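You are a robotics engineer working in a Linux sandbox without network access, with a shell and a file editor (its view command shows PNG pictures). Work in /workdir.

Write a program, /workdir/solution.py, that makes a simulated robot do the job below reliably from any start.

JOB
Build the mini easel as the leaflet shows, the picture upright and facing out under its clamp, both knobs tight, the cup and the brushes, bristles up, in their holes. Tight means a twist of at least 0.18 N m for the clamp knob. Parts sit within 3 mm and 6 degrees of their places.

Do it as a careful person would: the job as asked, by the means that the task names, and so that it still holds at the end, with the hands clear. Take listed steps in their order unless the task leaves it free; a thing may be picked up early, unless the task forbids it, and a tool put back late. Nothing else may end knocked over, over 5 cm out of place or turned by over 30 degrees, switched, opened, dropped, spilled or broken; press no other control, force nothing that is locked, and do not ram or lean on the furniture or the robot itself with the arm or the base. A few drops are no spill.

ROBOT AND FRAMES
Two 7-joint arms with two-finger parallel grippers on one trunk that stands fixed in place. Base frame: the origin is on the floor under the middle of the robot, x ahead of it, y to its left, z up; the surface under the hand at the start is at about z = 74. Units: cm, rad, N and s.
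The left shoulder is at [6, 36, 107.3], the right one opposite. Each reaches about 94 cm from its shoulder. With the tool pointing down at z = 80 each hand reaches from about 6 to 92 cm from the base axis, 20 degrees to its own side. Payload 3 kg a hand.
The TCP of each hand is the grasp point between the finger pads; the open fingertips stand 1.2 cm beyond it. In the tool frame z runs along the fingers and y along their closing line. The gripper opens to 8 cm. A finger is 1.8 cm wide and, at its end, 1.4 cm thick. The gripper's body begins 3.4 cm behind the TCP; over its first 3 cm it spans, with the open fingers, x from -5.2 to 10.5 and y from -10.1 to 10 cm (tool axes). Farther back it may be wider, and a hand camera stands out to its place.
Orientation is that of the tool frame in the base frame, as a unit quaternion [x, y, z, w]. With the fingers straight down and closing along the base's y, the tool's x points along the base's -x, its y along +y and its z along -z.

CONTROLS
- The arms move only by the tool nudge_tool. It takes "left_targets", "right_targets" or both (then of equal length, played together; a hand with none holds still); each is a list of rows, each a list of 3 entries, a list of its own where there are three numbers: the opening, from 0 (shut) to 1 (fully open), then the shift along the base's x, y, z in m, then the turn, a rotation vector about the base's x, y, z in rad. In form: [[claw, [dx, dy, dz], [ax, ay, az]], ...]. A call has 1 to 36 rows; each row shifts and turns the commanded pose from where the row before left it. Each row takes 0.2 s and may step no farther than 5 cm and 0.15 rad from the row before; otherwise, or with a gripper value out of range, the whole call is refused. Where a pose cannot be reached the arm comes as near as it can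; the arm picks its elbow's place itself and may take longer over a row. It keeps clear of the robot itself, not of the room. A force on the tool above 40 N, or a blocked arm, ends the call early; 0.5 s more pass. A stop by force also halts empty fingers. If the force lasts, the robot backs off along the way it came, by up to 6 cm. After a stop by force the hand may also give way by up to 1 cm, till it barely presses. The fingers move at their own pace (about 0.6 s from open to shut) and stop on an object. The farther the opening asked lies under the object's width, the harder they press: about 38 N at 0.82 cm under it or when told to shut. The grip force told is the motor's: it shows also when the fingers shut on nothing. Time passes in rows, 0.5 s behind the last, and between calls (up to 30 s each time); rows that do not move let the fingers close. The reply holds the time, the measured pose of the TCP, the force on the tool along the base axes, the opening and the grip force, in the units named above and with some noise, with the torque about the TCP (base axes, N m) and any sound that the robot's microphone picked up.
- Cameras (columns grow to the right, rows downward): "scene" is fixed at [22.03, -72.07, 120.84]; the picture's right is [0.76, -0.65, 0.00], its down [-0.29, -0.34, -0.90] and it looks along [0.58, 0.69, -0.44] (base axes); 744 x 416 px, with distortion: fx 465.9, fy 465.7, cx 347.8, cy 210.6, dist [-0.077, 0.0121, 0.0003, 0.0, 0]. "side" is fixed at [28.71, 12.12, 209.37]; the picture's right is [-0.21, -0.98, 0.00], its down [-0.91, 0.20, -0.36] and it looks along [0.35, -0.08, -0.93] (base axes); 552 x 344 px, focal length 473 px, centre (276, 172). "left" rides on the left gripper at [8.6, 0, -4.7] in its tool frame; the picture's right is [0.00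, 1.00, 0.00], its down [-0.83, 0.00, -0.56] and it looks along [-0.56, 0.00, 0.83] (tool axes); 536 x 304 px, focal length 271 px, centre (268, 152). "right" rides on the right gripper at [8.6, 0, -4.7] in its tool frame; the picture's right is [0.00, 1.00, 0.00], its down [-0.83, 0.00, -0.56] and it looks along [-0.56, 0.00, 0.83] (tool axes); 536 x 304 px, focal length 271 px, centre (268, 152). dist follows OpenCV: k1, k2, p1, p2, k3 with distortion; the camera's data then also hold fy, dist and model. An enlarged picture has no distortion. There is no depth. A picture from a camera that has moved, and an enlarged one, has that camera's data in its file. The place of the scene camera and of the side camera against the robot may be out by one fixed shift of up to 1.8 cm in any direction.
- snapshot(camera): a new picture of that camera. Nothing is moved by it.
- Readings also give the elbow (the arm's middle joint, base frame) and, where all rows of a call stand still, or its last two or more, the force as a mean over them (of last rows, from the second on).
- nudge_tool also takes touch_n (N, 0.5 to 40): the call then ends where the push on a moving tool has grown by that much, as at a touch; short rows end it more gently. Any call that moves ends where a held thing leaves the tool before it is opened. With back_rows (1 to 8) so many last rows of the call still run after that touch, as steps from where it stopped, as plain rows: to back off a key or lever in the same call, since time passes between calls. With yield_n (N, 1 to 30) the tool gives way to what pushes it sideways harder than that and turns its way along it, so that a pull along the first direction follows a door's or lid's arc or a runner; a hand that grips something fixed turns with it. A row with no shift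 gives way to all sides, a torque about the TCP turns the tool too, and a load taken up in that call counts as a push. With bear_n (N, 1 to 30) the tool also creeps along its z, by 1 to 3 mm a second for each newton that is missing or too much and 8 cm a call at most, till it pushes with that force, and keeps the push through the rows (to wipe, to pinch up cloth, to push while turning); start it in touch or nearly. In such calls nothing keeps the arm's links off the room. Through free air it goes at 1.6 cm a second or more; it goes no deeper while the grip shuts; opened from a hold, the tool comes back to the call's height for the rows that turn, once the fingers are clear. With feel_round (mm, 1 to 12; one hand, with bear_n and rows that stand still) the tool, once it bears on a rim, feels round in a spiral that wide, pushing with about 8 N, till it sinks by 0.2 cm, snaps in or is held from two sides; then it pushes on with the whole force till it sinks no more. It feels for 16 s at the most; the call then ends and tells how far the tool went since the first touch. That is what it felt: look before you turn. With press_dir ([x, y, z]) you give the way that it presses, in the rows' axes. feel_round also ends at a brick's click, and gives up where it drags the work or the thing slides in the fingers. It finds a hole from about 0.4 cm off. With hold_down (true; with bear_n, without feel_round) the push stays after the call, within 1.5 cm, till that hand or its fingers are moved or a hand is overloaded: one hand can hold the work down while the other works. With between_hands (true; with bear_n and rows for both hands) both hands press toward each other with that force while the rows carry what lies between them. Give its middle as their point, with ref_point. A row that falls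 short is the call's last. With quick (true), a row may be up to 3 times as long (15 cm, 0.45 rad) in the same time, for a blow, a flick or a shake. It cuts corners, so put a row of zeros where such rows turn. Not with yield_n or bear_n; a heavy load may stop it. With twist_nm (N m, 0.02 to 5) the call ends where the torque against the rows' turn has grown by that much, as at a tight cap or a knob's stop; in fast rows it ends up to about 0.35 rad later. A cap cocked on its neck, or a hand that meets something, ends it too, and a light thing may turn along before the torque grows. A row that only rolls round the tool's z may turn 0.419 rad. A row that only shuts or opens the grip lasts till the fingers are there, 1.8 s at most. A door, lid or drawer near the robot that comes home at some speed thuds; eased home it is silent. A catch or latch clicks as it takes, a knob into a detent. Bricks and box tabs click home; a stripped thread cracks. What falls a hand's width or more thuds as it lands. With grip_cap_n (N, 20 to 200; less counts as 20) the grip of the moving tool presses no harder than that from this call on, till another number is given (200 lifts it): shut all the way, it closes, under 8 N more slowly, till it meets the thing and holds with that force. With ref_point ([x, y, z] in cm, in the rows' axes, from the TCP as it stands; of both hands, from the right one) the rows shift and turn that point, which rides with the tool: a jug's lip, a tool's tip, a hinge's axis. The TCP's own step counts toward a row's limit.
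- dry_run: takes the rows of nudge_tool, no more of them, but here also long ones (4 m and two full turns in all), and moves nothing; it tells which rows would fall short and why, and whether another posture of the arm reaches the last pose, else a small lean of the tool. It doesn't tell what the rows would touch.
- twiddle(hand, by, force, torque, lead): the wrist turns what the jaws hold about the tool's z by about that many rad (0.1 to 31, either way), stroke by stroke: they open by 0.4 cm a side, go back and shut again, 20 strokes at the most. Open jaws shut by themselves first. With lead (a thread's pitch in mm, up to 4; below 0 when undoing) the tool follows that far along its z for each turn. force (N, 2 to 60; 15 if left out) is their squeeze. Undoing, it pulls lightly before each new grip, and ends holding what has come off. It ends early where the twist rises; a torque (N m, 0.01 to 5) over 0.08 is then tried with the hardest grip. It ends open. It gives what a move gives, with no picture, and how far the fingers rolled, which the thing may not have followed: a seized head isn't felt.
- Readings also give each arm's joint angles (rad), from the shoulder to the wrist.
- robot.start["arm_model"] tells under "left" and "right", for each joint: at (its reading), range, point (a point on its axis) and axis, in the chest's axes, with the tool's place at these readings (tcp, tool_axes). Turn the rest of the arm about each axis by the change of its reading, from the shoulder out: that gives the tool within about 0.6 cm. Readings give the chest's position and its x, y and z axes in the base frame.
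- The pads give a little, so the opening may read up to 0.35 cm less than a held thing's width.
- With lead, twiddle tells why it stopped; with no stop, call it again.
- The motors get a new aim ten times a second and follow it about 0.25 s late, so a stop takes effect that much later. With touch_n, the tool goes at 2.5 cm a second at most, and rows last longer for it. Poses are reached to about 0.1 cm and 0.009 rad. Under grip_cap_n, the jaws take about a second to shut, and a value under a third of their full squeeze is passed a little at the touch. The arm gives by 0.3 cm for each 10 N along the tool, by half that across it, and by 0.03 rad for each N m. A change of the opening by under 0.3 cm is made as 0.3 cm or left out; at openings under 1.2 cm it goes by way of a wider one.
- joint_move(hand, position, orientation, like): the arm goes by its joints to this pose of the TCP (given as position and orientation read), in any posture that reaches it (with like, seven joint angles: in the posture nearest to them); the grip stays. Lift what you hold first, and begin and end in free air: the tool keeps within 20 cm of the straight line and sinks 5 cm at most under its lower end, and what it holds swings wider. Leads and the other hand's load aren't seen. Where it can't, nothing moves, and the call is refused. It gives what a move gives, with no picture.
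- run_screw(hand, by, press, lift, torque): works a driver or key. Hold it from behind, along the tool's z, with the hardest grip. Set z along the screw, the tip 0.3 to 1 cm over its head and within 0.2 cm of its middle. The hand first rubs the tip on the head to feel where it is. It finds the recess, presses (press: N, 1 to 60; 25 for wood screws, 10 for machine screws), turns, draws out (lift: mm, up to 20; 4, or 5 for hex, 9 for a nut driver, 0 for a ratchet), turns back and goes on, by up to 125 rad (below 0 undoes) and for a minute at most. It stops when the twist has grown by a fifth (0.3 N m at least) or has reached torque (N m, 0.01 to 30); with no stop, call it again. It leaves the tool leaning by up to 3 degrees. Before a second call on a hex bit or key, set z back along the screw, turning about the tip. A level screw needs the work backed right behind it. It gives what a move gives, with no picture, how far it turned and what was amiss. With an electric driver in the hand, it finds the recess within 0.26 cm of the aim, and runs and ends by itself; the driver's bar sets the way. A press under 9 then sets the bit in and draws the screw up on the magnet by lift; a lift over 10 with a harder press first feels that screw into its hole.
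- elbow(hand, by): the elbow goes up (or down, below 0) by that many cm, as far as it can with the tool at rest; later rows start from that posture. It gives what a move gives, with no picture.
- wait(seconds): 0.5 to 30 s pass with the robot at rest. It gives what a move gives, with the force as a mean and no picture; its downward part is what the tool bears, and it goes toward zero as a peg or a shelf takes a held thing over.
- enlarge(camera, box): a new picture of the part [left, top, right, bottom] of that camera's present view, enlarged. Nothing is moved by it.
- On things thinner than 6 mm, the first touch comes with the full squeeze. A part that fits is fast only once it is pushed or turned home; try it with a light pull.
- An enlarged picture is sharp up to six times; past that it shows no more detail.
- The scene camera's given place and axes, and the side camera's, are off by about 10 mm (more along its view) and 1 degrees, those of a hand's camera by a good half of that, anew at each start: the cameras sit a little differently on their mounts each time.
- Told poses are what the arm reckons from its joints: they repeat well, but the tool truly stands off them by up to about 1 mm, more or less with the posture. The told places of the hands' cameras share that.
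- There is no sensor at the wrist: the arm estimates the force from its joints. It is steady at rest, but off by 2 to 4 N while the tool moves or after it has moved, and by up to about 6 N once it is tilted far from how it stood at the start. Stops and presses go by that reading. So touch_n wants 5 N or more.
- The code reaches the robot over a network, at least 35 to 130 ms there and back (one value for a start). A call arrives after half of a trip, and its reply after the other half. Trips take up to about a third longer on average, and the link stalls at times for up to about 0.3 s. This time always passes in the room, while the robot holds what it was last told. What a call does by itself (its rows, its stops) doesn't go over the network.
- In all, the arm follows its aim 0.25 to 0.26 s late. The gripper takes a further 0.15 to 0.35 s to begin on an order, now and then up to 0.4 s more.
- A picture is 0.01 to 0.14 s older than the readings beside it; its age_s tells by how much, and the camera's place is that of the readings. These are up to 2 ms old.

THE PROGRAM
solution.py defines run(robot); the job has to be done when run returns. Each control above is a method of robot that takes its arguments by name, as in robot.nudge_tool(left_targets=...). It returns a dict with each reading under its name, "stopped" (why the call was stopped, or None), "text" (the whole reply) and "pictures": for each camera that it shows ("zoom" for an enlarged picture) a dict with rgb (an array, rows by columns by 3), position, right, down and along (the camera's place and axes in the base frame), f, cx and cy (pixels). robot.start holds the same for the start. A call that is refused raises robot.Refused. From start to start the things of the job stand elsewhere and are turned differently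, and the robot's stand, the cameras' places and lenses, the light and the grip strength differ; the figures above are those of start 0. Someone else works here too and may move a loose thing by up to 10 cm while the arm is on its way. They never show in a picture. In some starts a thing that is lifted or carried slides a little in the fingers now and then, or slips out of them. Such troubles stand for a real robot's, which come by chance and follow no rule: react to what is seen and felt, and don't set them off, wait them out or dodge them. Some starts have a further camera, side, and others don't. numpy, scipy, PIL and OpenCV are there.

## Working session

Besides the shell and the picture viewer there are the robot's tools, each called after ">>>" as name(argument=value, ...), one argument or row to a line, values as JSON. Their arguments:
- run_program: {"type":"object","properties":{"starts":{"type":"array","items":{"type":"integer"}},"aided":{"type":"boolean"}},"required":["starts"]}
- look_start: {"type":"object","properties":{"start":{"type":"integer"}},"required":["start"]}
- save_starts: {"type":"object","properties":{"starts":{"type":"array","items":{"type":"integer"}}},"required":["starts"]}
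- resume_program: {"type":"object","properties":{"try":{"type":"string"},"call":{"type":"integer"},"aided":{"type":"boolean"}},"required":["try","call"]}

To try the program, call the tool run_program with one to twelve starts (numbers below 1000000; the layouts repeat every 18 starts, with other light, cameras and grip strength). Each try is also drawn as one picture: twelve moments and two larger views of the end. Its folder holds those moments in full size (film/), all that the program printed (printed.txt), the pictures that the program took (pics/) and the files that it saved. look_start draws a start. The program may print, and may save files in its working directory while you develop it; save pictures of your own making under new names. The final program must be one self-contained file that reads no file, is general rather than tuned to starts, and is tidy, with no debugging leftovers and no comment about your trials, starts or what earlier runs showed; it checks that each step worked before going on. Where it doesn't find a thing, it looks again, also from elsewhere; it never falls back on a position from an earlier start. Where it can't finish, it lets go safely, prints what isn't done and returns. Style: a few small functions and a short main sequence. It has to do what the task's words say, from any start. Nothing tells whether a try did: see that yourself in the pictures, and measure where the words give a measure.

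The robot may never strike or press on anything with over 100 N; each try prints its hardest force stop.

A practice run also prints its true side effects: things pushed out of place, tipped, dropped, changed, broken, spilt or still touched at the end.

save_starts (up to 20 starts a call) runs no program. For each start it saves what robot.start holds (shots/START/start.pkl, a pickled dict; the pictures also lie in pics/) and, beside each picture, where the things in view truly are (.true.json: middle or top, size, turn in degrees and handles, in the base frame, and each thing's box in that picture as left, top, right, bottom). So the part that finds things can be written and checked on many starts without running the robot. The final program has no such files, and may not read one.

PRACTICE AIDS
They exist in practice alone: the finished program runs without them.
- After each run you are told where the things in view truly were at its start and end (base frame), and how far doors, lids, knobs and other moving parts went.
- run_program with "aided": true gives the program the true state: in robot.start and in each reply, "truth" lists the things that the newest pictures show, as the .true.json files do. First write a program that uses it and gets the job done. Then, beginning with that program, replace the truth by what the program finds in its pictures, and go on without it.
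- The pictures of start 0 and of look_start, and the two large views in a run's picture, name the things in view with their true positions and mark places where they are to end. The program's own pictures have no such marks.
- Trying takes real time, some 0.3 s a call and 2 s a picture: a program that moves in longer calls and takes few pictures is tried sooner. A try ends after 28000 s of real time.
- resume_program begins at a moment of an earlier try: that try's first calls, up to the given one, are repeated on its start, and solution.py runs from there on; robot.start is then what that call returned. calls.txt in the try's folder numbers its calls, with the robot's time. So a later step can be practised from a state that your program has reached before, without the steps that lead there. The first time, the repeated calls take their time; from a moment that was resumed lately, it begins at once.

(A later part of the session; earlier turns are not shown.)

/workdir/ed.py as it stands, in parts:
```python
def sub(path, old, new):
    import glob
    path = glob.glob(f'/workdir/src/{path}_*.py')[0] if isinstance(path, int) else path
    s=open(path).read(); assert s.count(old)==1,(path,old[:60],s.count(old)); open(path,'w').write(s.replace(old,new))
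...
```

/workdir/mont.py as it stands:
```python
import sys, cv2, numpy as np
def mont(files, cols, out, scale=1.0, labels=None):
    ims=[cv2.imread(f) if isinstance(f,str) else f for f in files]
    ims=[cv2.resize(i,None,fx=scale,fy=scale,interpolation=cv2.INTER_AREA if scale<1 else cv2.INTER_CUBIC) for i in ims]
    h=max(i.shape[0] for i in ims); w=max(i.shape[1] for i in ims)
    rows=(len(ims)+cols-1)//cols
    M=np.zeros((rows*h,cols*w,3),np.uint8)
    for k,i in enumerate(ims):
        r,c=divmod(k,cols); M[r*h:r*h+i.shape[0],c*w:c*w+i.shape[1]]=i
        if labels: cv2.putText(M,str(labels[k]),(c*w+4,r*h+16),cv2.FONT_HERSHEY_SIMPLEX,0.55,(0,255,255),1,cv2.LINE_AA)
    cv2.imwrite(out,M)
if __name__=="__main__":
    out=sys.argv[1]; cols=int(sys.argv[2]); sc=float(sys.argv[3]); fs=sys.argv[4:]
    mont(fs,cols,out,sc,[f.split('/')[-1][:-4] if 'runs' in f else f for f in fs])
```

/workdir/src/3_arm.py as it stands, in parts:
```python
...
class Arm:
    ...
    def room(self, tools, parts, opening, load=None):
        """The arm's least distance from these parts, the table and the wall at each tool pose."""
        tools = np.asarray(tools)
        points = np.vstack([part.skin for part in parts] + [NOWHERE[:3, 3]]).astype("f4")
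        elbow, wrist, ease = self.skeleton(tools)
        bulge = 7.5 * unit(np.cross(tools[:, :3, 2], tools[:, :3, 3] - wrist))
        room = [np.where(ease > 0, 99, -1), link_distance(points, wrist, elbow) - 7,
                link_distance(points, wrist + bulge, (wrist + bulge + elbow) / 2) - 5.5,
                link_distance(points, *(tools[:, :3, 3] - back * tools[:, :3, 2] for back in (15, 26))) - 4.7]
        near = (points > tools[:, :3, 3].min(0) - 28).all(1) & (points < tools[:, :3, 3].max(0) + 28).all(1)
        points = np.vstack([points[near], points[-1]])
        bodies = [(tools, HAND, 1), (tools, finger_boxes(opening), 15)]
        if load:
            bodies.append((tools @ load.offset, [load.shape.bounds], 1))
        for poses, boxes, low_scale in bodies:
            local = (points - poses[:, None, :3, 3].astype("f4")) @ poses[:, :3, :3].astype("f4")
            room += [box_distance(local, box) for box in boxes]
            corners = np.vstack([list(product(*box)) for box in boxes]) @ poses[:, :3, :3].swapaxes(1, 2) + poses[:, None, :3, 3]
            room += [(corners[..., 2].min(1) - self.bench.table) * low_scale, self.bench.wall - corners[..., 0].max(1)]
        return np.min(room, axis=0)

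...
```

```bash
cd /workdir && cat src/5_*.py src/6_*.py src/7_*.py
```

```text
# ---------------------------------------------------------------- planning

Hold = namedtuple("Hold", "point width symmetry leans entry release")
# point: the TCP's place in the part; symmetry: how many ways round it fits; leans: of the tool, to seat it;
# entry and release: the heights over its seat where it goes in and is let go.
HOLDS = dict(
    base=Hold(BLOCK @ shift(z=-1.5), 3.4, 1, (0,), 0, 0),
    post=Hold(shift(z=19.55), 1.6, 4, (0, 0.25), 3.6, 0),
    spacer=Hold(shift(z=1.45), 3.0, 4, (0,), 19.1, 14.7),
    ledge=Hold(shift(z=1.35), 5.2, 1, (0,), 16.9, 12.0),
    canvas=Hold(shift(z=10.0), 1.6, 1, (0,), 0.8, 0),
    clamp=Hold(shift(z=1.45), 5.1, 1, (0,), 4.8, 0),
    rail=Hold(shift(z=1.35), 2.4, 2, (0,), 2.0, 0),
    knob=Hold(shift(z=1.5), 2.66, 10, (0,), 0.8, 0.7),
    cup=Hold(shift(z=4.0), 4.0, 12, (0, 0.3), 1.95, 0),
    brush=Hold(shift(z=10.5), 1.0, 12, (0, 0.3), 1.95, 0))
LIFT = 6.0                                          # frees any part and clears the low ones
Plan = namedtuple("Plan", "merit arm grasp start goal")


def opening_for(part):
    return HOLDS[part.kind].width + 1.1


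@cache
def grasps(kind, aside):
    """Tool poses in a part's frame, each with its cost. There are more for only moving it on the table."""
    hold, found = HOLDS[kind], []
    leans = (0, 0.3, -0.3, 0.5, -0.5) if aside else hold.leans
    slides = (0, -4, 4) if aside and kind in ("base", "ledge", "clamp", "rail") else (0,)
    for flip, lean, slide in product((0, pi)[:1 + hold.symmetry % 2], leans, slides):
        grasp = hold.point @ tool_at((slide, 0, 0.3 * (lean not in hold.leans)), flip, lean)
        if min(box_distance(apply(inv(grasp), SHAPES[kind].skin), box) for box in HAND) > 0.15:
            found.append((grasp, 0.5 * abs(lean) + 0.06 * abs(slide)))
    return found


def grips(bench, part, pose, around, aside=False):
    """For each arm and grasp that can serve a pose: how well, and at which of the poses that look alike."""
    twins = [pose @ turned(z=angle) for angle in np.linspace(0, 2 * pi, HOLDS[part.kind].symmetry, endpoint=False)]
    found = {}
    for arm, (number, (grasp, cost)) in product(bench.arms, enumerate(grasps(part.kind, aside or part is bench.base))):
        tools = np.array([twin @ shift(z=up) @ grasp for twin in twins for up in (0, 3, 7)])
        merit = np.minimum(arm.skeleton(tools)[2], 1)
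        if merit.max() > 0.1:
            room = arm.room(tools, around, opening_for(part))
            merit = np.minimum(merit, np.interp(room, (0.2, 0.7, 2.5), (0, 0.6, 1))).reshape(-1, 3).min(1)
            twist = np.array([abs(arm.split(tool)[6] - arm.bearing(pose[:3, 3])) for tool in tools[::3]])
            best = np.argmax(merit - 0.04 * twist)
            if merit[best] > 0.1:
                found[arm, number] = Plan(merit[best] * (1 - cost), arm, grasp, twins[best], twins[best])
    return found


def best_plan(starts, goals):
    """The best way to carry a part in one grip, or None."""
    pairs = [(starts[key], goals[key]) for key in starts if key in goals]
    plans = [a._replace(merit=2 / (1 / a.merit + 1 / b.merit), goal=b.goal) for a, b in pairs]
    return max(plans, key=lambda plan: plan.merit, default=None)


class Seating:
    """The ways to seat a part on a base at some site, among the things that are there at its turn."""

    def __init__(self, bench, part, site):
        turn, hold = bench.job.index(part), HOLDS[part.kind]
        self.bench, self.part, self.easel = bench, part, [Part(p.kind, site @ p.seat) for p in bench.job[:turn]]
        self.around = self.easel + bench.job[turn + 1:] + bench.fixtures
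        self.goals = grips(bench, part, site @ part.seat @ shift(z=hold.release), self.around)
        self.merit = max((goal.merit for goal in self.goals.values()), default=-20)

    def plan(self, pose):
        if self.easel and self.easel[0].distance(apply(pose, self.part.shape.skin)) < 1.5:
            return None
        return best_plan(grips(self.bench, self.part, pose, self.around), self.goals)


def bare_under(bench, points):
    """The least distance of these points from the table's edge and from unknown things."""
    cells = np.clip(((points[:, :2] - GRID[0, 0]) / CELL).astype(int), 0, np.subtract(bench.bare.shape, 1))
    return bench.bare[cells[:, 0], cells[:, 1]].min()


def choose_site(bench):
    """A pose for the base, facing the robot, that both hands reach well and that needs few parts moved."""
    loose = [part for part in bench.job[1:] if part.holder is None]
    movable = [part for part in loose if grips(bench, part, part.pose, bench.others(*loose), aside=True)] + [bench.base]

    def cost(site):
        skin = apply(site, bench.base.shape.skin)
        if bare_under(bench, skin) < 1 or min(thing.distance(skin) for thing in bench.fixtures) < 4:
            return np.inf
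        total = 0.02 * gap(site, bench.base.pose)[0]
        for part in bench.job:
            seating = Seating(bench, part, site)
            plan = seating.plan(part.pose)
            total += 0.7 / plan.merit if plan else 3 - seating.merit if part in movable else 20
        return total

    return min((frame((x, y, bench.table), (0, 0, -pi / 2)) for x in range(46, 63, 4) for y in range(-8, 9, 4)), key=cost)


def side_trip(bench, part, site):
    """A plan to set a part down at a free spot from where it can go straight to its seat, or None."""
    starts = grips(bench, part, part.pose, bench.others(part), aside=True)
    seating, symmetry = Seating(bench, part, site), HOLDS[part.kind].symmetry
    around, spots = bench.others(part) + seating.easel, []
    for x, y, yaw in product(range(30, 80, 4), range(-52, 53, 4), np.arange(0, 2 * pi / symmetry, pi / 4)) if starts else ():
        spot = frame((x, y, bench.table), (0, 0, yaw))
        skin = apply(spot, part.shape.skin[::2])
        if bare_under(bench, skin) > 2 and (clear := min(thing.distance(skin) for thing in around)) > 2.5:
            spots.append((0.1 * gap(spot, part.pose)[0] - min(clear, 10) + bench.dice.random(), spot))
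    for _, spot in sorted(spots, key=lambda entry: entry[0])[:300]:
        if (onward := seating.plan(spot)) and onward.merit > 0.9 * seating.merit:
            plan = best_plan(starts, grips(bench, part, spot, around, aside=True))
            if plan and plan.merit > 0.7 * best_plan(starts, starts).merit:
                return plan
    return None


def blocker(bench, part):
    """The loose neighbour that keeps the hand from a part, if there is one."""
    loose = [other for other in bench.job[1:] if other.holder is None and other is not part]
    ways = grips(bench, part, part.pose, bench.others(part, *loose))
    plan = best_plan(ways, ways)
    rooms = {other: plan.arm.room([plan.start @ plan.grasp], [other], opening_for(part))[0] for other in loose if plan}
    return min((other for other in rooms if rooms[other] < 0.5), key=rooms.get, default=None)


def next_move(bench, part, site):
    """What to set aside, and how, so that a part can go to its seat: a neighbour in the way, or the part itself."""
    for mover in (blocker(bench, part), part):
        if mover and mover.holder is None and (plan := side_trip(bench, mover, site)):
            return mover, plan
    return None


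# ---------------------------------------------------------------- measuring

WOBBLE = (0.02, 0.02, 0.03, 0.02, 0.02, 0.02)       # freedom of a post in its socket
RATTLE = (0.3, 0.3, 0.03, 0.015, 0.015, 0.05)       # and of a part in the rack or the stand
CREEP = (0.2, 0.2, 0.15, 0, 0, 0.012)               # and of the base between two looks
SWAY = (0.2, 0.2, 0.04, 0.005, 0.004, 0.03)         # and of the rail on the loose posts
ASPECTS = (0, 0), (0, -0.45), (1.5, 0), (1.5, -0.45), (2.0, 0), (-0.7, -0.2)


def measure(arm, part, views, play=FLAT, reach=0.6, pivot=None, need=0.5, rivals=()):
    """Fits a part to the views, from where it is thought to be and from the rival poses; more widely if need be."""
    around, fits = outlines(arm.bench.others(part)), []
    for scope in (1, 2.5):
        fits += [fit(part.shape, pose, views, np.multiply(play, scope), reach * scope, pivot, around)
                 for pose in (part.pose, *rivals)]
        pose, match = max(fits, key=lambda entry: (entry[1] - 0.3).sum() + 2 * (entry is fits[0]))
        if match.mean() > 0.7:
            break
    if match.sum() < need * (len(match) + 10):
        raise Trouble(f"the {part.kind} is not where it was expected")
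    part.put(pose, part.holder)


def vantages(arm, point, distance, aspects):
    """For these yaws and leans, the tool poses that look at a point and have room."""
    tools = np.array([arm.vantage(point, distance, yaw, lean) for yaw, lean in aspects])
    return tools[(arm.room(tools, arm.bench.parts, arm.width) > 2) & (arm.skeleton(tools)[2] > 0.3)]


def calibrate(arm, parts):
    """Finds how the camera sits on its hand by looking from several sides at the handiest of these parts."""
    def tour(part):
        middle = part.skin.mean(0)
        return vantages(arm, middle, 32, [(arm.bearing(middle) / 2 - arm.side * yaw, lean) for yaw, lean in ASPECTS])

    arm.bench.use(arm)
    part, views = max(parts, key=lambda part: len(tour(part)) + 1.5 * arm.bench.dice.random()), []
    for tool in tour(part):
        arm.travel(tool)
        views.append(arm.look(part.skin, 2.5))
    pose, mount, around = part.pose, arm.mount, outlines(arm.bench.others(part))
    for reach in (3.5, 1.2, 0.4):
        pose, match = fit(part.shape, pose, views, (1, 1, 0.1, 0, 0, 0.1), reach, None, around, calibrate=True)
    if match.mean() < 0.6:
        arm.mount = mount
        raise Trouble(f"the views of the {part.kind} do not agree")
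    part.put(shift(z=arm.bench.table - pose[2, 3]) @ pose)


def standing_posts(bench):
    return sorted((post for post in bench.all("post") if post.holder is bench.base), key=lambda post: post.offset[0, 3])


def on_posts(part):
    return part.kind not in ("base", "post", "cup", "brush")


def bearers(bench, part):
    """What a part goes on, the base or one or two posts, each with the points of it that matter."""
    if not on_posts(part):
        return {bench.base: apply(bench.base.pose, bench.base.shape.edge[::12])}
    heights = (21.9, 22.2, POST_TIP) if part.kind == "knob" else (15, 17, 19, 21, 22, POST_TIP)
    return {post: apply(post.pose, [(0, 0, z) for z in heights])
            for post in standing_posts(bench) if abs(post.offset - part.seat)[0, 3] < 9}


def follow_rail(arm, reach):
    """Measures the rail and leans each post so that it goes through its hole."""
    rail = arm.bench.all("rail")[0]
    measure(arm, rail, [arm.look(rail.skin)], SWAY, reach)
    for post in standing_posts(arm.bench):
        x, y, z = min(apply(inv(post.pose) @ rail.pose, [(x, 0, 0) for x in POST_X]), key=norm)
        post.put(post.pose @ turned(-y / z, x / z) @ shift(z=z - POST_WOOD), post.holder)


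def sight(arm, part, reach):
    """Measures what a part goes on: the base, and how the posts lean in their sockets."""
    base = arm.bench.base
    with suppress(Trouble if on_posts(part) else ()):
        measure(arm, base, [arm.look(base.skin)], CREEP, reach, need=0.4)
    if part.kind == "knob":
        follow_rail(arm, reach)
        reach = 0.1
    for post, points in bearers(arm.bench, part).items():
        if post is not base:
            measure(arm, post, [arm.look(points)], WOBBLE, reach, post.pose @ shift(z=1.0), 0.25)


def seat_of(bench, part):
    """Where a part goes, on the base or along the posts as they stand."""
    if not on_posts(part):
        return bench.base.pose @ part.seat
    x, y, z = (inv(RISER) @ part.seat)[:3, 3]
    left, right = (apply(post.pose, [(0, 0, 0), (0, 0, POST_WOOD)]) for post in standing_posts(bench))
    foot, top = left + (right - left) * (x - POST_X[0]) / np.ptp(POST_X)
    up = unit(top - foot)
    back = unit(np.cross(up, right[1] - left[1]))
    return np.vstack([np.c_[np.cross(back, up), back, up, foot], (0, 0, 0, 1)]) @ shift(0, y, z)


def nearby(arm, tool, merit):
    """Of the poses with room around and above a tool pose, the one with the most merit."""
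    tools = np.array([shift(*step) @ tool for step in product(range(-12, 13, 4), range(-12, 13, 4), (0, 4, 8))])
    roomy = arm.room(tools, arm.bench.others(arm.load), arm.width, arm.load) > 1.2
    return max([tool, *tools[roomy]], key=lambda near: merit(near) - 0.02 * gap(near, tool)[0])


def clutter_behind(arm, tool):
    """The share of the load that the camera would see against other things than the bare table."""
    camera, bench = tool @ arm.mount, arm.bench
    rays = apply(tool @ arm.load.offset, arm.load.shape.skin[::3]) - camera[:3, 3]
    ground = camera[:3, 3] + rays * (bench.table - camera[2, 3]) / np.minimum(rays[:, 2:], -0.1)
    return hidden(ground, camera, outlines(bench.others(arm.load)), 0.8).mean()


def grasp_of(arm):
    """Measures how the load sits between the pads, where it may have slid; gives the tool's pose in its frame."""
    part = arm.load
    arm.travel(nearby(arm, arm.aim, lambda tool: -2 * clutter_behind(arm, tool)))
    views = [arm.look(points, 0.8) for points in (part.skin, part.skin[part.shape.skin[:, 2] < 2])]
    slid = [shift(z=-drop) @ part.pose for drop in np.arange(0.6, 3.1, 0.6)]
    measure(arm, part, views, (0.2, 0.1, 0.15, 0.004, 0.015, 0.006), 0.4, arm.pose, 0.3, slid)
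    return inv(part.offset)


def seated(arm, part):
    """Looks at a part from the front, and if need be from other sides; tells whether it is down in its seat."""
    bench, placed = arm.bench, part.pose
    middle, front = part.skin.mean(0), heading(bench.base.pose) + pi / 2
    for tool in vantages(arm, middle, 30, [(front + yaw, lean) for lean in (0.35, 0) for yaw in (0, 0.6, -0.6)])[:3]:
        arm.travel(tool)
        with suppress(Trouble):
            measure(arm, part, [arm.look(part.skin)], (0.2, 0.1, 0.3, 0.02, 0.03, 0.02), 0.5)
            if abs(inv(placed) @ part.pose)[2, 3] < 0.35:
                return True
        part.put(placed, part.holder)
    return False


# ---------------------------------------------------------------- handling

PITCH, TWIST = 1.0, 0.3                             # of the knobs' thread in mm, and their tightening in N m


def drawn_back(part, tool, distance):
    """A tool pose at a part, moved back along the faces that the fingers grip."""
    return shift(*distance * (part.pose @ HOLDS[part.kind].point)[:3, 2]) @ tool


def take(part, plan):
    """Looks at a part from close by, grips it and lifts it free."""
    arm, grasp = plan.arm, plan.grasp
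    arm.bench.use(arm)
    part.put(plan.start, part.holder)
    arm.grip(opening_for(part))
    arm.travel(shift(z=9) @ part.pose @ grasp)
    flipped = [part.pose @ turned(z=pi)] * (TURNS.get(part.kind) == 2)
    measure(arm, part, [arm.look(part.skin)], RATTLE if part.holder else FLAT, rivals=flipped)
    if gap(part.pose, plan.start)[1] > 0.5:
        raise Trouble(f"the {part.kind} lies the other way round")
    arm.go(drawn_back(part, part.pose @ grasp, 4))
    if arm.feel(part.pose @ grasp, 12):
        raise Trouble(f"the fingers met something at the {part.kind}")
    arm.grip(0)
    if abs(arm.width + 0.1 - HOLDS[part.kind].width) > 0.35:
        arm.grip(opening_for(part))
        raise Trouble(f"the fingers missed the {part.kind}")
    part.home = part.pose, part.holder
    part.put(arm.pose @ inv(grasp), arm)
    arm.go(shift(z=LIFT) @ arm.aim, step=1.0)


def let_go(arm, pose, holder=None):
    """Leaves the load at a pose and draws the hand back."""
    part = arm.load
    part.put(pose, holder)
    arm.grip(opening_for(part))
    arm.go(drawn_back(part, arm.aim, 7))


def move(part, plan):
    """Carries a part to another place on the table."""
    arm, spot = plan.arm, plan.goal
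    take(part, plan)
    arm.travel(shift(z=LIFT) @ spot @ grasp_of(arm))
    arm.bring(shift(z=-0.4) @ spot)
    if (part.pose - spot)[2, 3] > 0.45:
        raise Trouble(f"the {part.kind} came down on something")
    let_go(arm, spot)


def threaded(arm):
    """Turns the knob onto its stud; tells whether the thread took, in which case the rail comes up with it."""
    rail, rolls = arm.bench.all("rail")[0], np.linspace(0.3, 1.5, 5)
    arm.play([arm.aim @ turned(z=roll) for roll in rolls], bear_n=5)
    arm.rest()
    follow_rail(arm, 0.3)
    down, knob, rail_down = arm.aim, arm.load.pose, rail.pose
    arm.feel(down @ shift(z=-0.8))
    arm.rest()
    with suppress(Trouble):
        measure(arm, rail, [arm.look(rail.skin)], (0.1, 0.1, 0.2, 0.01, 0.03, 0.01), 0.4, knob, rivals=[rail_down @ shift(z=0.7)])
    risen = (inv(rail_down) @ rail.pose @ inv(rail_down) @ knob - inv(rail_down) @ knob)[2, 3] > 0.3
    rail.put(rail_down, rail.holder)
    if risen:
        arm.feel(down @ shift(z=0.3))
    else:
        arm.play([arm.aim @ turned(z=-1.3 * roll) for roll in rolls])
    return risen


def peck(arm, seat, entry, release):
    """Lowers the load into a seat; where it meets a rim, tries a little to each side. Tells whether it went in."""
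    part = arm.load
    for aside in [(0, 0), *polygon(6, 0.13)]:
        goal = seat @ shift(*aside)
        for height in (entry + 0.9, entry + 0.4, release - 0.5 * (release < 1)):
            if arm.bring(goal @ shift(z=height)):
                break
        deep = (inv(seat) @ part.pose)[2, 3] < release + 0.4
        if arm.empty or deep and (part.kind != "knob" or threaded(arm)):
            return True
        arm.bring(goal @ shift(z=entry + 0.9), 25)
    arm.bring(seat @ shift(z=entry + 2), 25)
    return False


def insert(arm, twin):
    """One try at putting the load into its seat; tells whether it went deep enough to be let go."""
    bench, part = arm.bench, arm.load
    hold = HOLDS[part.kind]
    before = shift(0, -2.5 * (part.kind == "canvas"), hold.entry + 2) @ twin @ grasp_of(arm)
    target = np.vstack(list(bearers(bench, part).values()))
    arm.travel(nearby(arm, seat_of(bench, part) @ before, lambda tool: arm.sees(tool, target, [(part.shape, tool @ part.offset)])))
    sight(arm, part, 0.7)
    arm.travel(seat_of(bench, part) @ before)
    with suppress(Trouble):
        sight(arm, part, 0.2)
    return peck(arm, seat_of(bench, part), hold.entry, hold.release)


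def tighten(arm, knob):
    """Runs the knob in the fingers down its stud till it is tight."""
    seat = seat_of(arm.bench, knob)
    for _ in range(5):
        stopped = arm.read(arm.robot.twiddle(hand=arm.name, by=31, torque=TWIST, lead=PITCH))["stopped"]
        arm.aim = arm.pose
        if stopped and "torque" in stopped and (inv(seat) @ knob.pose)[2, 3] < 0.35:
            return
        if stopped and "nothing" in stopped:
            return
    arm.bench.faults.append("a knob is not tight")


def press_home(arm, ledge):
    """Pushes down a ledge that hangs askew on the posts, with the fingertips between them."""
    top, seat = (ledge.pose @ tool_at((0, LEDGE_HOLES, height), pi / 2, 0.75) for height in (17, 2.3))
    arm.grip(0)
    arm.travel(top)
    arm.feel(seat, 15)
    arm.go(top)
    arm.grip(3)


def mount(part, plan):
    """Takes a part, leaves it in its seat and checks that it is there."""
    arm, bench = plan.arm, plan.arm.bench
    twin = inv(bench.base.pose @ part.seat @ shift(z=HOLDS[part.kind].release)) @ plan.goal
    take(part, plan)
    if not any(insert(arm, twin) for _ in range(3)):
        raise Trouble(f"the {part.kind} does not go in")
    if part.kind == "knob":
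        tighten(arm, part)
    let_go(arm, seat_of(bench, part) @ twin, bench.base)
    for _ in range(3 if part.kind == "ledge" else 1):
        if seated(arm, part):
            return
        if part.kind == "ledge":
            press_home(arm, part)
    part.put(NOWHERE)
    raise Trouble(f"the {part.kind} is not in its seat")


def make_way(bench, part, site):
    """Sets things aside till a part can go straight to its seat; gives the plan for that, or None."""
    for _ in range(4):
        if plan := Seating(bench, part, site).plan(part.pose):
            return plan
        if not (detour := next_move(bench, part, site)):
            break
        move(*detour)
    return None


def clear_hand(arm):
    """After a mishap: puts back what the hand still holds, and lifts the hand."""
    part = arm.load
    arm.rest()
    arm.aim = arm.pose
    if part and arm.empty:
        part.put(*part.home)
    arm.play(arm.path(arm.aim, [shift(z=4) @ arm.aim], 1.0))
    if arm.load:
        pose, holder = part.home
        arm.travel(shift(z=LIFT + 2) @ pose @ inv(part.offset))
        if holder:
            peck(arm, pose, 2.6, 0)
        else:
            arm.bring(shift(z=-0.4) @ pose)
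        let_go(arm, pose, holder)


# ---------------------------------------------------------------- the job

def survey(bench):
    views = bench.look_around()
    for _ in range(2):
        if not (missing := bench.find_all(views)):
            return views
        views += bench.look_around(stray=1.0)
    raise Trouble(f"the {missing[0].kind} cannot be found")


def prepare(bench):
    for arm in bench.arms:
        arm.go(shift(z=bench.table + 38 - arm.pose[2, 3]) @ arm.pose)
    bench.arms[1].park()
    views = survey(bench)
    for arm in bench.arms[::-1]:
        calibrate(arm, bench.all("base") + bench.all("ledge") + bench.all("rail"))
    bench.find_all(views)
    for kind in ("spacer", "knob"):
        left, right = bench.all(kind)
        left.offset, right.offset = sorted((left.offset, right.offset), key=lambda pose: -pose[1, 3])


def place_base(bench):
    site = choose_site(bench)
    for part in bench.job[1:]:
        if part.holder is None:
            make_way(bench, part, site)
    if not (plan := make_way(bench, bench.base, site)):
        raise Trouble("no hand can bring the base into reach")
    move(bench.base, plan)


def recalibrate(bench):
    for arm in sorted(bench.arms, key=lambda arm: arm is not bench.busy):
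        calibrate(arm, [bench.base])


def install(bench, part):
    if not (plan := make_way(bench, part, bench.base.pose)):
        raise Trouble(f"no hand can bring the {part.kind} to its place")
    mount(part, plan)


def persist(step, bench, *things):
    for _ in range(4):
        try:
            return step(bench, *things)
        except Trouble as trouble:
            say("TROUBLE", trouble)
            clear_hand(bench.busy)
            survey(bench)
    raise Trouble("gave up")


def run(robot):
    bench = Bench(robot)
    bench.faults = []
    for step in (prepare, place_base, recalibrate):
        persist(step, bench)
    for part in bench.job[1:]:
        persist(install, bench, part)
    bench.busy.park()
    say("DONE", bench.faults)
```

```bash
cd /workdir && cat dev.py mk.sh ed.py brief.sh off.py x10.py x15.py x16.py t8.py t6.py
```

```text
# ======== development hooks ========
import pickle, time, sys, traceback
np.set_printoptions(precision=2, suppress=True, linewidth=170)
_LOG = open('log.txt', 'w'); _N = [0]; _CALL = [0]
def say(*a):
    print(f'[{_CALL[0]}]', *a, file=_LOG, flush=True)
def six(T): return np.r_[T[:3, 3], np.degrees(turn_of(T))]
def overlay(view, items, blockers=(), k=1.5):
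    im = cv2.resize(view.rgb[..., ::-1], None, fx=k, fy=k, interpolation=cv2.INTER_CUBIC)
    for (shape, pose), col in zip(items, [(255, 0, 255), (0, 255, 255), (255, 255, 0)] * 9):
        P = apply(pose, shape.outline(apply(inv(pose), view.camera[:3, 3]))[0])
        P = P[view.shows(P, [(shape, pose), *blockers])]
        for u in view.pixels(apply(inv(view.camera), P)):
            cv2.circle(im, tuple(np.round(((u + 0.5) * k - 0.5) * 8).astype(int).tolist()), 9, col, -1, cv2.LINE_AA, 3)
    return im
_fit = fit; _FITS = []
def fit(shape, pose, views, *a, **k):
    out, share = _fit(shape, pose, views, *a, **k); _FITS.append('%.2f/%.0f' % (share.mean(), (share - 0.3).sum()))
    if k.get('calibrate'): say('  calib share %.2f' % share.mean())
    return out, share
_measure = globals().get('measure')
def measure(arm, part, views, *a, **k):
    _FITS.clear(); before = part.pose; _N[0] += 1
    try: return _measure(arm, part, views, *a, **k)
    finally:
        say(f'  fit#{_N[0]} {part.kind}', 'held' if part.holder is arm else '', ' '.join(_FITS), 'moved', six(inv(before) @ part.pose), 'at', part.pose[:3, 3])
        ims = [overlay(v, [(part.shape, part.pose)], outlines(arm.bench.others(part))) for v in views[:3]]
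        cv2.imwrite(f'fit{_N[0]:03d}_{part.kind}.jpg', np.vstack(ims), [1, 85])
class Spy:
    def __init__(s, r): s._r = r; s.start = r.start; s.Refused = r.Refused; s.truth = r.start.get('truth')
    def __getattr__(s, n):
        f = getattr(s._r, n)
        def call(**k):
            rep = f(**k); _CALL[0] += 1
            if rep.get('truth') is not None: s.truth = rep['truth']
            extra = [l for l in rep['text'].split('\n') if not l.startswith(('left_', 'right_', 't:', 'chest', 'taken')) and 'joints allow' not in l and 'of its own' not in l and 'every row' not in l and n != 'elbow' and 'stops so far' not in l and not l.startswith('stopped')]
            if (rep['stopped'] and 'as much as was asked' not in rep['stopped']) or extra: say('   >', n, {a: b for a, b in k.items() if 'targets' not in a}, (rep['stopped'] or '')[:110], [e[:300] for e in extra])
            return rep
        return call
NAMES = {'easel base': 'base', 'easel post': 'post', 'spacer block': 'spacer', 'stubby brush': 'brush', 'canvas ledge': 'ledge', 'posy canvas': 'canvas', 'canvas clamp': 'clamp', 'top rail': 'rail', 'dipping cup': 'cup', 'clamp knob': 'knob', 'canvas holder': 'stand', 'parts holder': 'rack', 'easel leaflet': 'leaflet'}
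def true_poses(truth):
    out = {}
    for t in truth: out.setdefault(NAMES.get(t['name'], t['name']), []).append(frame((*t['centre'][:2], t['foot_top_z'][0]), (0, 0, np.radians(t['yaw']))))
    return out
def tell(robot, *kinds):
    for t in robot.truth or []:
        if NAMES.get(t['name']) in kinds or (not kinds and t['tilt'] > 13 and 'leaflet' not in t['name']): say('   TRUE', NAMES.get(t['name']), t['centre'], 'yaw', t['yaw'], 'tilt', t['tilt'], t['foot_top_z'])

SCENE = {}; ROBOT = [None]
def scene_zoom(P, rad, cam='scene'):
    p = SCENE[cam]
    v = apply(inv(camera_pose(p)), P); u = p['f'] * v[:2] / v[2] + [p['cx'], p['cy']]; h = p['f'] * rad / v[2]
    size = np.array(p['size']); half = np.array([h * size[0] / size[1], h]); u = np.clip(u, half, size - half)
    return ROBOT[0].enlarge(camera=cam, box=np.r_[u - half, u + half].tolist())['pictures']['zoom']['rgb']
def snap(name, P, rad): cv2.imwrite(f'z{_CALL[0]:04d}_{name}.jpg', scene_zoom(P, rad)[..., ::-1])
def save(bench, name, loud=True):
    everything = bench.parts + bench.arms
    pickle.dump(dict(scene=SCENE, call=_CALL[0], n=_N[0], arms=[{k: v for k, v in a.__dict__.items() if k not in ('robot', 'bench')} for a in bench.arms], busy=bench.arms.index(bench.busy),
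        rest={k: v for k, v in bench.__dict__.items() if k not in ('job', 'fixtures', 'parts', 'base', 'arms', 'busy')},
        parts=[(p.kind, p.offset, everything.index(p.holder) if p.holder else None) for p in bench.parts]), open(name + '.pkl', 'wb')); loud and say('SAVED', name)
def restore(robot, path):
    d = pickle.load(open(path, 'rb')); SCENE.update(d['scene']); _CALL[0], _N[0] = d['call'], d['n']; ROBOT[0] = robot
    b = Bench.__new__(Bench); b.__dict__.update(d['rest']); b.arms = []
    for a in d['arms']:
        arm = Arm.__new__(Arm); arm.__dict__.update(a); arm.robot, arm.bench = robot, b; b.arms.append(arm)
    b.job = [Part(k, seat=s) for k, s in SEATS]; b.fixtures = [Part(k) for k in ('rack', 'stand', 'leaflet')]; b.parts = b.job + b.fixtures; b.base = b.job[0]
    b.busy = b.arms[d['busy']]
    for p, (k, offset, h) in zip(b.parts, d['parts']): p.offset, p.holder = offset, None if h is None else (b.parts + b.arms)[h]
    return b
def hook(name, before=None, after=None):
    owner, _, attr = name.rpartition('.'); space = globals()[owner] if owner else None
    f = getattr(space, attr) if owner else globals()[name]
    def g(*a, **k):
        if before: before(*a, **k)
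        r = f(*a, **k)
        if after: after(r, *a, **k)
        return r
    setattr(space, attr, g) if owner else globals().__setitem__(name, g)
def traced(f):
    def g(robot):
        robot = ROBOT[0] = Spy(robot)
        if 'scene' in robot.start['pictures']:
            p = robot.start['pictures']['scene']; SCENE['scene'] = dict({k: v for k, v in p.items() if k != 'rgb'}, size=p['rgb'].shape[1::-1])
        try: f(robot)
        except Exception:
            say(*[f'{t.name}:{t.lineno}' for t in traceback.extract_tb(sys.exc_info()[2]) if t.name != 'g'], repr(sys.exc_info()[1])); print(traceback.format_exc().split('\n')[-2][-150:])
    return g
hook('take', lambda part, plan: say('TAKE', part.kind, plan.arm.name, 'merit %.2f' % plan.merit, 'from', six(plan.start)[[0, 1, 5]], 'to', six(plan.goal)[[0, 1, 5]], 'grasp', plan.grasp[:3, 3]),
     lambda r, part, plan: say('  width', plan.arm.width, 'F', plan.arm.force))
hook('calibrate', None, lambda r, arm, parts: say('  mount', arm.name, six(inv(arm.told_mount) @ arm.mount)))
hook('Arm.bring', None, lambda r, arm, seat, *a: say('  bring', 'TOUCH' if r else '', six(inv(seat) @ arm.load.pose), 'F', arm.force))
hook('Bench.find_all', None, lambda r, b, v: say('found', [(p.kind, *p.pose[:2, 3].round(1).tolist(), round(np.degrees(heading(p.pose)))) for p in b.parts if p.holder is None], 'missing', [p.kind for p in r]))
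hook('sight', None, lambda r, arm, part, reach: on_posts(part) and say('  tips', *[apply(inv(RISER) @ p.offset, (0, 0, POST_TIP)) for p in standing_posts(arm.bench)]))
hook('take', lambda part, plan: save(plan.arm.bench, 't%d' % _CALL[0], False))
hook('place_base', lambda b: save(b, 's0'))
hook('install', lambda b, part: save(b, 's%d' % b.job.index(part)), lambda r, b, part: (snap(part.kind, apply(b.base.pose, (0, 2, 13)), 15), tell(ROBOT[0], part.kind)))
hook('seated', None, lambda r, arm, part: say('  SEATED', part.kind, r))
hook('clear_hand', lambda arm: (say('  clear', arm.load and arm.load.kind, arm.width, arm.pose[:3, 3]), snap('trouble', arm.pose[:3, 3] * (1, 1, 0) + (0, 0, 85), 25)))
hook('survey', None, lambda r, b: tell(ROBOT[0]))
hook('threaded', None, lambda r, arm: say('  THREADED', r))
#!/bin/bash
# mk.sh experiment.py : builds a development solution.py
cd /workdir; cat src/[1-9]*.py dev.py "$@" > solution.py; python3 -c "import ast;ast.parse(open('solution.py').read())"
def sub(path, old, new):
    import glob
    path = glob.glob(f'/workdir/src/{path}_*.py')[0] if isinstance(path, int) else path
    s=open(path).read(); assert s.count(old)==1,(path,old[:60],s.count(old)); open(path,'w').write(s.replace(old,new))
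def swap(path, name, new):
    """replace a top-level def"""
    import glob,re
    path = glob.glob(f'/workdir/src/{path}_*.py')[0] if isinstance(path, int) else path
    s=open(path).read(); m=re.search(r'^(?:def|class) %s\b.*?(?=\n\n\n\S|\n*\Z)'%name, s, re.S|re.M); assert m,name
    open(path,'w').write(s[:m.start()]+new.strip('\n')+s[m.end():])
#!/bin/bash
# brief.sh runs/NNN_start* : the notable lines of each log
for d in "$@"; do echo "== $d: $(grep -c TAKE $d/log.txt) takes"; python3 - $d/log.txt <<'PY'
import sys,re
last=''
for l in open(sys.argv[1]):
    l=re.sub(' +',' ',l.strip()); m=re.search(r'fit#\d+ (\w+) held.*moved \[ ?(\S+) (\S+) (\S+) (\S+) (\S+) (\S+?) ?\]',l)
    if 'TAKE' in l: last=l.split()[2]
    if m:
        v=[float(x) for x in m.groups()[1:]]
        if v[2]<-0.15 or max(map(abs,v[3:]))>2 or abs(v[0])>0.4: print(' slide',l.split()[0],l.split()[1],m.group(1),v)
    elif any(k in l for k in ('TROUBLE','Trouble(','Error(','Refused(','DONE','False','clear ')) or ('>' in l and 'twiddle' not in l and not ('thud' in l and last in ('spacer','ledge'))) or ('tilt' in l and int(re.search(r'tilt (\d+)',l).group(1))>13): print(' ',last,l[:170])
PY
done
import os, json; _cwd=os.getcwd(); os.makedirs('/tmp/o',exist_ok=True); os.chdir('/tmp/o')
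exec(open(os.environ.get('SOL','/workdir/solution.py')).read()); os.chdir(_cwd)
def picture(path):
    p=json.load(open(path+'.json')); p=p.get('camera',p) if 'position' not in p else p
    p['rgb']=cv2.imread(path+'.png')[...,::-1].copy(); return p
class Rb:
    def __init__(s,n): s.start=pickle.load(open(f'/workdir/shots/{n}/start.pkl','rb'))
run = traced(run)
@traced
def run(robot):
    bench = restore(robot, '/workdir/runs/037_start9/s9.pkl')
    for part in bench.job[9:]:
        persist(install, bench, part)
    bench.busy.park(); say('DONE', bench.faults)
# stop at the first loss, for statistics
_clear = clear_hand
def clear_hand(arm):
    part = arm.load; arm.rest(); lost = part and arm.empty
    _clear(arm)
    if lost:
        arm.bench.lost = arm.bench.job.index(part); save(arm.bench, 'lost%d' % _CALL[0])
        arm.park(); snap('after', arm.bench.base.pose[:3, 3] * 0 + (60, 0, 78), 32); tell(ROBOT[0], part.kind)
        if any(t['tilt'] > 13 and 'leaflet' not in t['name'] for t in ROBOT[0].truth): raise RuntimeError('fallen')
run = traced(run)
__name__='x'; exec(open('t6.py').read())
def found(n):
    d,b,views=load(n); f=pickle.load(open(f'/workdir/runs/found{n}.pkl','rb')); b.bare,b.wall=f['bare'],f['wall']
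    for p,pose in zip(b.parts,f['poses']):
        if p.holder is None: p.put(pose)
    for k in ('spacer','knob'):
        a,c=b.all(k)
        if a.pose[1,3]<c.pose[1,3]: a.offset,c.offset=c.offset,a.offset
    return b
def ready(b,part,site,out):
    for _ in range(4):
        if plan:=Seating(b,part,site).plan(part.pose): return plan
        m=next_move(b,part,site)
        if not m: out.append('none:'+part.kind); return None
        mover,plan=m; out.append('%s>(%.0f,%.0f)%s'%(mover.kind,*plan.goal[:2,3],'' if mover is part else '*')); mover.put(plan.goal)
    raise Trouble('loop '+part.kind)
for n in map(int,sys.argv[1:]):
    b=found(n); t0=time.time(); site=choose_site(b); t1=time.time(); out=[]
    try:
        for p in b.job[1:]:
            if p.holder is None: ready(b,p,site,out)
        out.append('|')
        for p in b.job:
            plan=ready(b,p,site,out)
            if not plan: raise Trouble(p.kind)
            out.append('%s%s%.1f'%(p.kind[:2],plan.arm.name[0].upper(),plan.merit)); p.put(site@p.seat,b.base if p is not b.base else None)
    except Trouble as t: out.append('FAIL '+str(t))
    print(n,'%.0f/%.0fs'%(t1-t0,time.time()-t1),site[:2,3],' '.join(out))
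exec(open('off.py').read())
import glob,time
def load(n):
    d=pickle.load(open(glob.glob(f'/workdir/runs/02[12]_start{n}/survey.pkl')[0],'rb'))
    class R: start=d['start']
    b=Bench(R); views=[]
    for name,p,pose in d['views']:
        a=b.arms[name=='right']; a.pose=pose; views.append(View(a,p))
    return d,b,views
if __name__=='__main__':
  _ref=Survey.refine; LOG={}
  def ref(s,part,*a):
      r=_ref(s,part,*a); LOG.setdefault(id(part),[]).append(r[1]); return r
  Survey.refine=ref
  for n in map(int,sys.argv[1:]):
    d,b,views=load(n); T=true_poses(d['truth']); T['leaflet']=[p@shift(y=-9.65) for p in T['leaflet']]; t0=time.time(); LOG.clear()
    miss=b.find_all(views); out=[]
    for p in b.parts:
        if p.kind in ('post','brush'): continue
        tr=min(T[p.kind],key=lambda q:gap(q,p.pose)[0]); sym=HOLDS[p.kind][2] if p.kind in HOLDS else 1
        out.append('%s %s %.1f %.0f'%(p.kind[:3],'/'.join('%.0f'%(100*x) for x in sorted(LOG.get(id(p),[0,0])[1:])[::-1][:2]),gap(tr,p.pose)[0],0 if sym>9 else np.degrees(wrap(sym*(heading(tr)-heading(p.pose)))/sym)))
    c=b.all('canvas')[0].pose
    print(n,'%.0fs'%(time.time()-t0),'w%.0f bl%.2f'%(b.wall,blooms(views,c)),[p.kind for p in miss],'|'.join(out))
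    cv2.imwrite(f'/tmp/bare{n}.png',np.clip(b.bare*25,0,255)[::-1,::-1].astype('u1'))
    pickle.dump(dict(bare=b.bare,wall=b.wall,poses=[p.pose for p in b.parts]),open(f'/workdir/runs/found{n}.pkl','wb'))
```

View /workdir/start0/pics/000_scene.png

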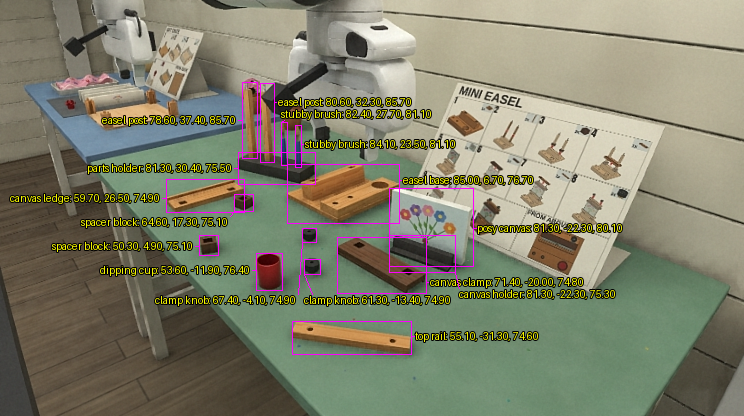

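```bash
cd /workdir && ls runs | tail -30 && ls runs/040_start10 | head -30 && ./brief.sh runs/040_* | cut -c1-200
```

```text
037_start5
037_start7
037_start8
037_start9
038_start8
039_start9
040_start10
040_start11
040_start12
040_start13
040_start4
040_start5
found18.pkl
found19.pkl
found20.pkl
found21.pkl
found22.pkl
found23.pkl
found24.pkl
found25.pkl
found26.pkl
found27.pkl
found28.pkl
found29.pkl
found30.pkl
found31.pkl
found32.pkl
found33.pkl
found34.pkl
found35.pkl
calls.txt
film
film.png
fit001_ledge.jpg
fit002_ledge.jpg
fit003_cup.jpg
fit004_cup.jpg
fit005_rail.jpg
fit006_rail.jpg
fit007_base.jpg
fit008_base.jpg
fit009_post.jpg
fit010_post.jpg
fit011_base.jpg
fit012_base.jpg
fit013_post.jpg
fit014_post.jpg
fit015_post.jpg
fit016_base.jpg
fit017_base.jpg
fit018_post.jpg
fit019_spacer.jpg
fit020_spacer.jpg
fit021_base.jpg
fit022_post.jpg
fit023_base.jpg
fit024_post.jpg
fit025_spacer.jpg
fit026_spacer.jpg
fit027_spacer.jpg
== runs/040_start10: 18 takes
  ledge [124] > nudge_tool {'touch_n': 8} stopped in row 7 (left hand): the held thing left the tool; the commanded pose is now the measured one []
  ledge [125] TROUBLE the ledge came down on something
  ledge [126] clear ledge 0.0 [57.91 39.97 79.66]
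  ledge [453] TROUBLE the left hand did not arrive: stopped in row 12 (left hand): the held thing left the tool; the commanded pose is now the measured one
  ledge [454] clear ledge 0.0 [ 61.7 40.13 104.85]
 slide [605] fit#53 clamp [-0.01, 0.03, -0.32, 0.02, 0.12, 0.07]
  brush [871] DONE []
== runs/040_start11: 14 takes
  cup [581] > nudge_tool {'touch_n': 12} ['the right forearm leant on something, up to 21 N']
  cup [582] > nudge_tool {} ['the right forearm leant on something, up to 21 N']
 slide [587] fit#83 cup [0.04, -0.02, -0.51, 0.17, -0.07, 0.0]
  brush [680] DONE []
== runs/040_start12: 14 takes
 slide [120] fit#2 base [0.06, 0.12, -0.18, 0.01, -0.24, -1.06]
  brush [688] DONE ['a knob is not tight']
== runs/040_start13: 15 takes
  brush [694] DONE []
== runs/040_start4: 14 takes
  base [157] TROUBLE the fingers met something at the base
  base [158] clear None 4.5 [63.49 1.66 79.37]
  knob [662] THREADED False
  knob [677] THREADED False
  knob [692] THREADED False
  knob [707] THREADED False
  knob [722] THREADED False
  knob [737] THREADED False
  knob [752] THREADED False
  knob [756] TROUBLE no clear way for the right hand
  knob [757] clear knob 2.66 [ 65.42 -10.21 101.01]
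  knob [760] > nudge_tool {} ['right hand out of reach, approached as far as the arm can: row 3 (row 3: joint 7 at its end (1 is at the shoulder); short by 1.1 cm and 0.0 rad)']
  knob [761] run:1289 persist:1278 clear_hand:1398 clear_hand:1219 travel:539 route:512 Trouble('no clear way for the right hand')
== runs/040_start5: 17 takes
  brush [743] DONE []
```

```bash
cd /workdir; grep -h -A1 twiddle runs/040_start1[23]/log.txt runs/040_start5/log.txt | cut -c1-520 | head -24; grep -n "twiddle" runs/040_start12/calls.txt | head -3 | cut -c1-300
```

```text
[521]    > twiddle {'hand': 'left', 'by': 31, 'torque': 0.3, 'lead': 1.0}  ['fingers rolled: 16.755', 'strokes: 6']
[522]    > twiddle {'hand': 'left', 'by': 31, 'torque': 0.3, 'lead': 1.0}  ['fingers rolled: 15.708', 'strokes: 6']
[523]    > twiddle {'hand': 'left', 'by': 31, 'torque': 0.3, 'lead': 1.0} the twist at the wrist rose to the torque asked for ['fingers rolled: 4.102', 'strokes: 4']
[524]    > twiddle {'hand': 'left', 'by': 31, 'torque': 0.3, 'lead': 1.0} the twist at the wrist rose to the torque asked for ['fingers rolled: 0.035', 'strokes: 2']
[525]    > twiddle {'hand': 'left', 'by': 31, 'torque': 0.3, 'lead': 1.0} the twist at the wrist rose to the torque asked for ['fingers rolled: 0.035', 'strokes: 2']
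[531]   fit#69 knob  0.93/59 moved [-0.17 -0.    0.09  0.14 -0.33 -0.18] at [64.7   5.93 97.35]
--
[573]    > twiddle {'hand': 'right', 'by': 31, 'torque': 0.3, 'lead': 1.0}  ['fingers rolled: 17.279', 'strokes: 7']
[574]    > twiddle {'hand': 'right', 'by': 31, 'torque': 0.3, 'lead': 1.0}  ['fingers rolled: 15.533', 'strokes: 6']
[575]    > twiddle {'hand': 'right', 'by': 31, 'torque': 0.3, 'lead': 1.0} the twist at the wrist rose to the torque asked for ['fingers rolled: 3.648', 'strokes: 4']
[581]   fit#80 knob  0.91/57 moved [ 0.09  0.01 -0.07 -0.28  0.36  0.13] at [65.03 -6.09 97.18]
--
[529]    > twiddle {'hand': 'left', 'by': 31, 'torque': 0.3, 'lead': 1.0}  ['fingers rolled: 16.755', 'strokes: 6']
[530]    > twiddle {'hand': 'left', 'by': 31, 'torque': 0.3, 'lead': 1.0}  ['fingers rolled: 15.708', 'strokes: 6']
[531]    > twiddle {'hand': 'left', 'by': 31, 'torque': 0.3, 'lead': 1.0} the twist at the wrist rose to the torque asked for ['fingers rolled: 4.346', 'strokes: 4']
[537]   fit#71 knob  0.96/60 moved [-0.17 -0.03 -0.07  0.8  -0.48  0.09] at [65.17 10.03 97.16]
--
[579]    > twiddle {'hand': 'right', 'by': 31, 'torque': 0.3, 'lead': 1.0}  ['fingers rolled: 17.279', 'strokes: 7']
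[580]    > twiddle {'hand': 'right', 'by': 31, 'torque': 0.3, 'lead': 1.0}  ['fingers rolled: 15.533', 'strokes: 6']
[581]    > twiddle {'hand': 'right', 'by': 31, 'torque': 0.3, 'lead': 1.0} the twist at the wrist rose to the torque asked for ['fingers rolled: 4.346', 'strokes: 4']
[587]   fit#82 knob  0.98/62 moved [ 0.03  0.02 -0.06 -0.46  0.    0.14] at [64.95 -1.91 97.21]
--
[577]    > twiddle {'hand': 'left', 'by': 31, 'torque': 0.3, 'lead': 1.0}  ['fingers rolled: 16.406', 'strokes: 6']
[578]    > twiddle {'hand': 'left', 'by': 31, 'torque': 0.3, 'lead': 1.0}  ['fingers rolled: 15.708', 'strokes: 6']
521:521 846.5 s twiddle
522:522 907.4 s twiddle
523:523 940.7 s twiddle
```

```bash
cd /workdir && python3 - <<'E'
from ed import *
sub(3,"np.cross(tools[:, :3, 2], tools[:, :3, 3] - wrist)","np.cross(tools[:, :3, 3] - wrist, tools[:, :3, 2])")
E
ls runs/040_start13 | grep -E "brush|canvas" ; python3 mont.py view/m.png 3 0.6 $(ls runs/040_start13/fit*brush* | head -4) $(ls runs/040_start13/fit*canvas* | head -1) $(ls runs/040_start13/z*brush* | tail -1); ./mk.sh x0.py; (time python3 t8.py 18 19 20 21) 2>&1 | cut -c1-260
```

```text
fit037_canvas.jpg
fit038_canvas.jpg
fit044_canvas.jpg
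fit088_brush.jpg
fit089_brush.jpg
fit092_brush.jpg
fit093_brush.jpg
fit094_brush.jpg
fit097_brush.jpg
z0414_canvas.jpg
z0656_brush.jpg
z0690_brush.jpg
18 16/3s [58.  4.] spacer>(50,44) knob>(66,48) | baL0.6 poL0.9 poL1.0 spL0.6 spL0.6 leL0.7 caR0.6 clR0.6 raR0.7 knL0.8 knR0.6 cuL0.8 brL0.8 brL0.5
19 22/4s [58.  0.] spacer>(46,36) cup>(74,-52) | baR1.0 poL0.9 poL0.9 spR0.7 spL0.6 leL0.8 caR0.6 clR0.7 raL0.8 knL0.8 knR0.8 cuR0.8 brL0.8 brL0.4
20 14/6s [58.  4.] cup>(34,52)* knob>(78,32) knob>(58,-40) | baL1.0 poL0.9 poL1.0 spL0.6 spL0.7 leL0.4 caR0.6 clL0.8 raL0.9 knL0.8 knR0.8 cuL0.6 brL0.9 brL0.5
21 16/3s [58. -8.] knob>(38,-12) | baL1.0 poL0.5 poL1.0 spR0.7 spR0.5 leL0.6 caR0.6 clR0.7 raR0.7 knR0.8 knR0.7 cuR0.8 brL0.9 brR0.6

real	1m23.795s
user	1m22.214s
sys	0m1.548s
```

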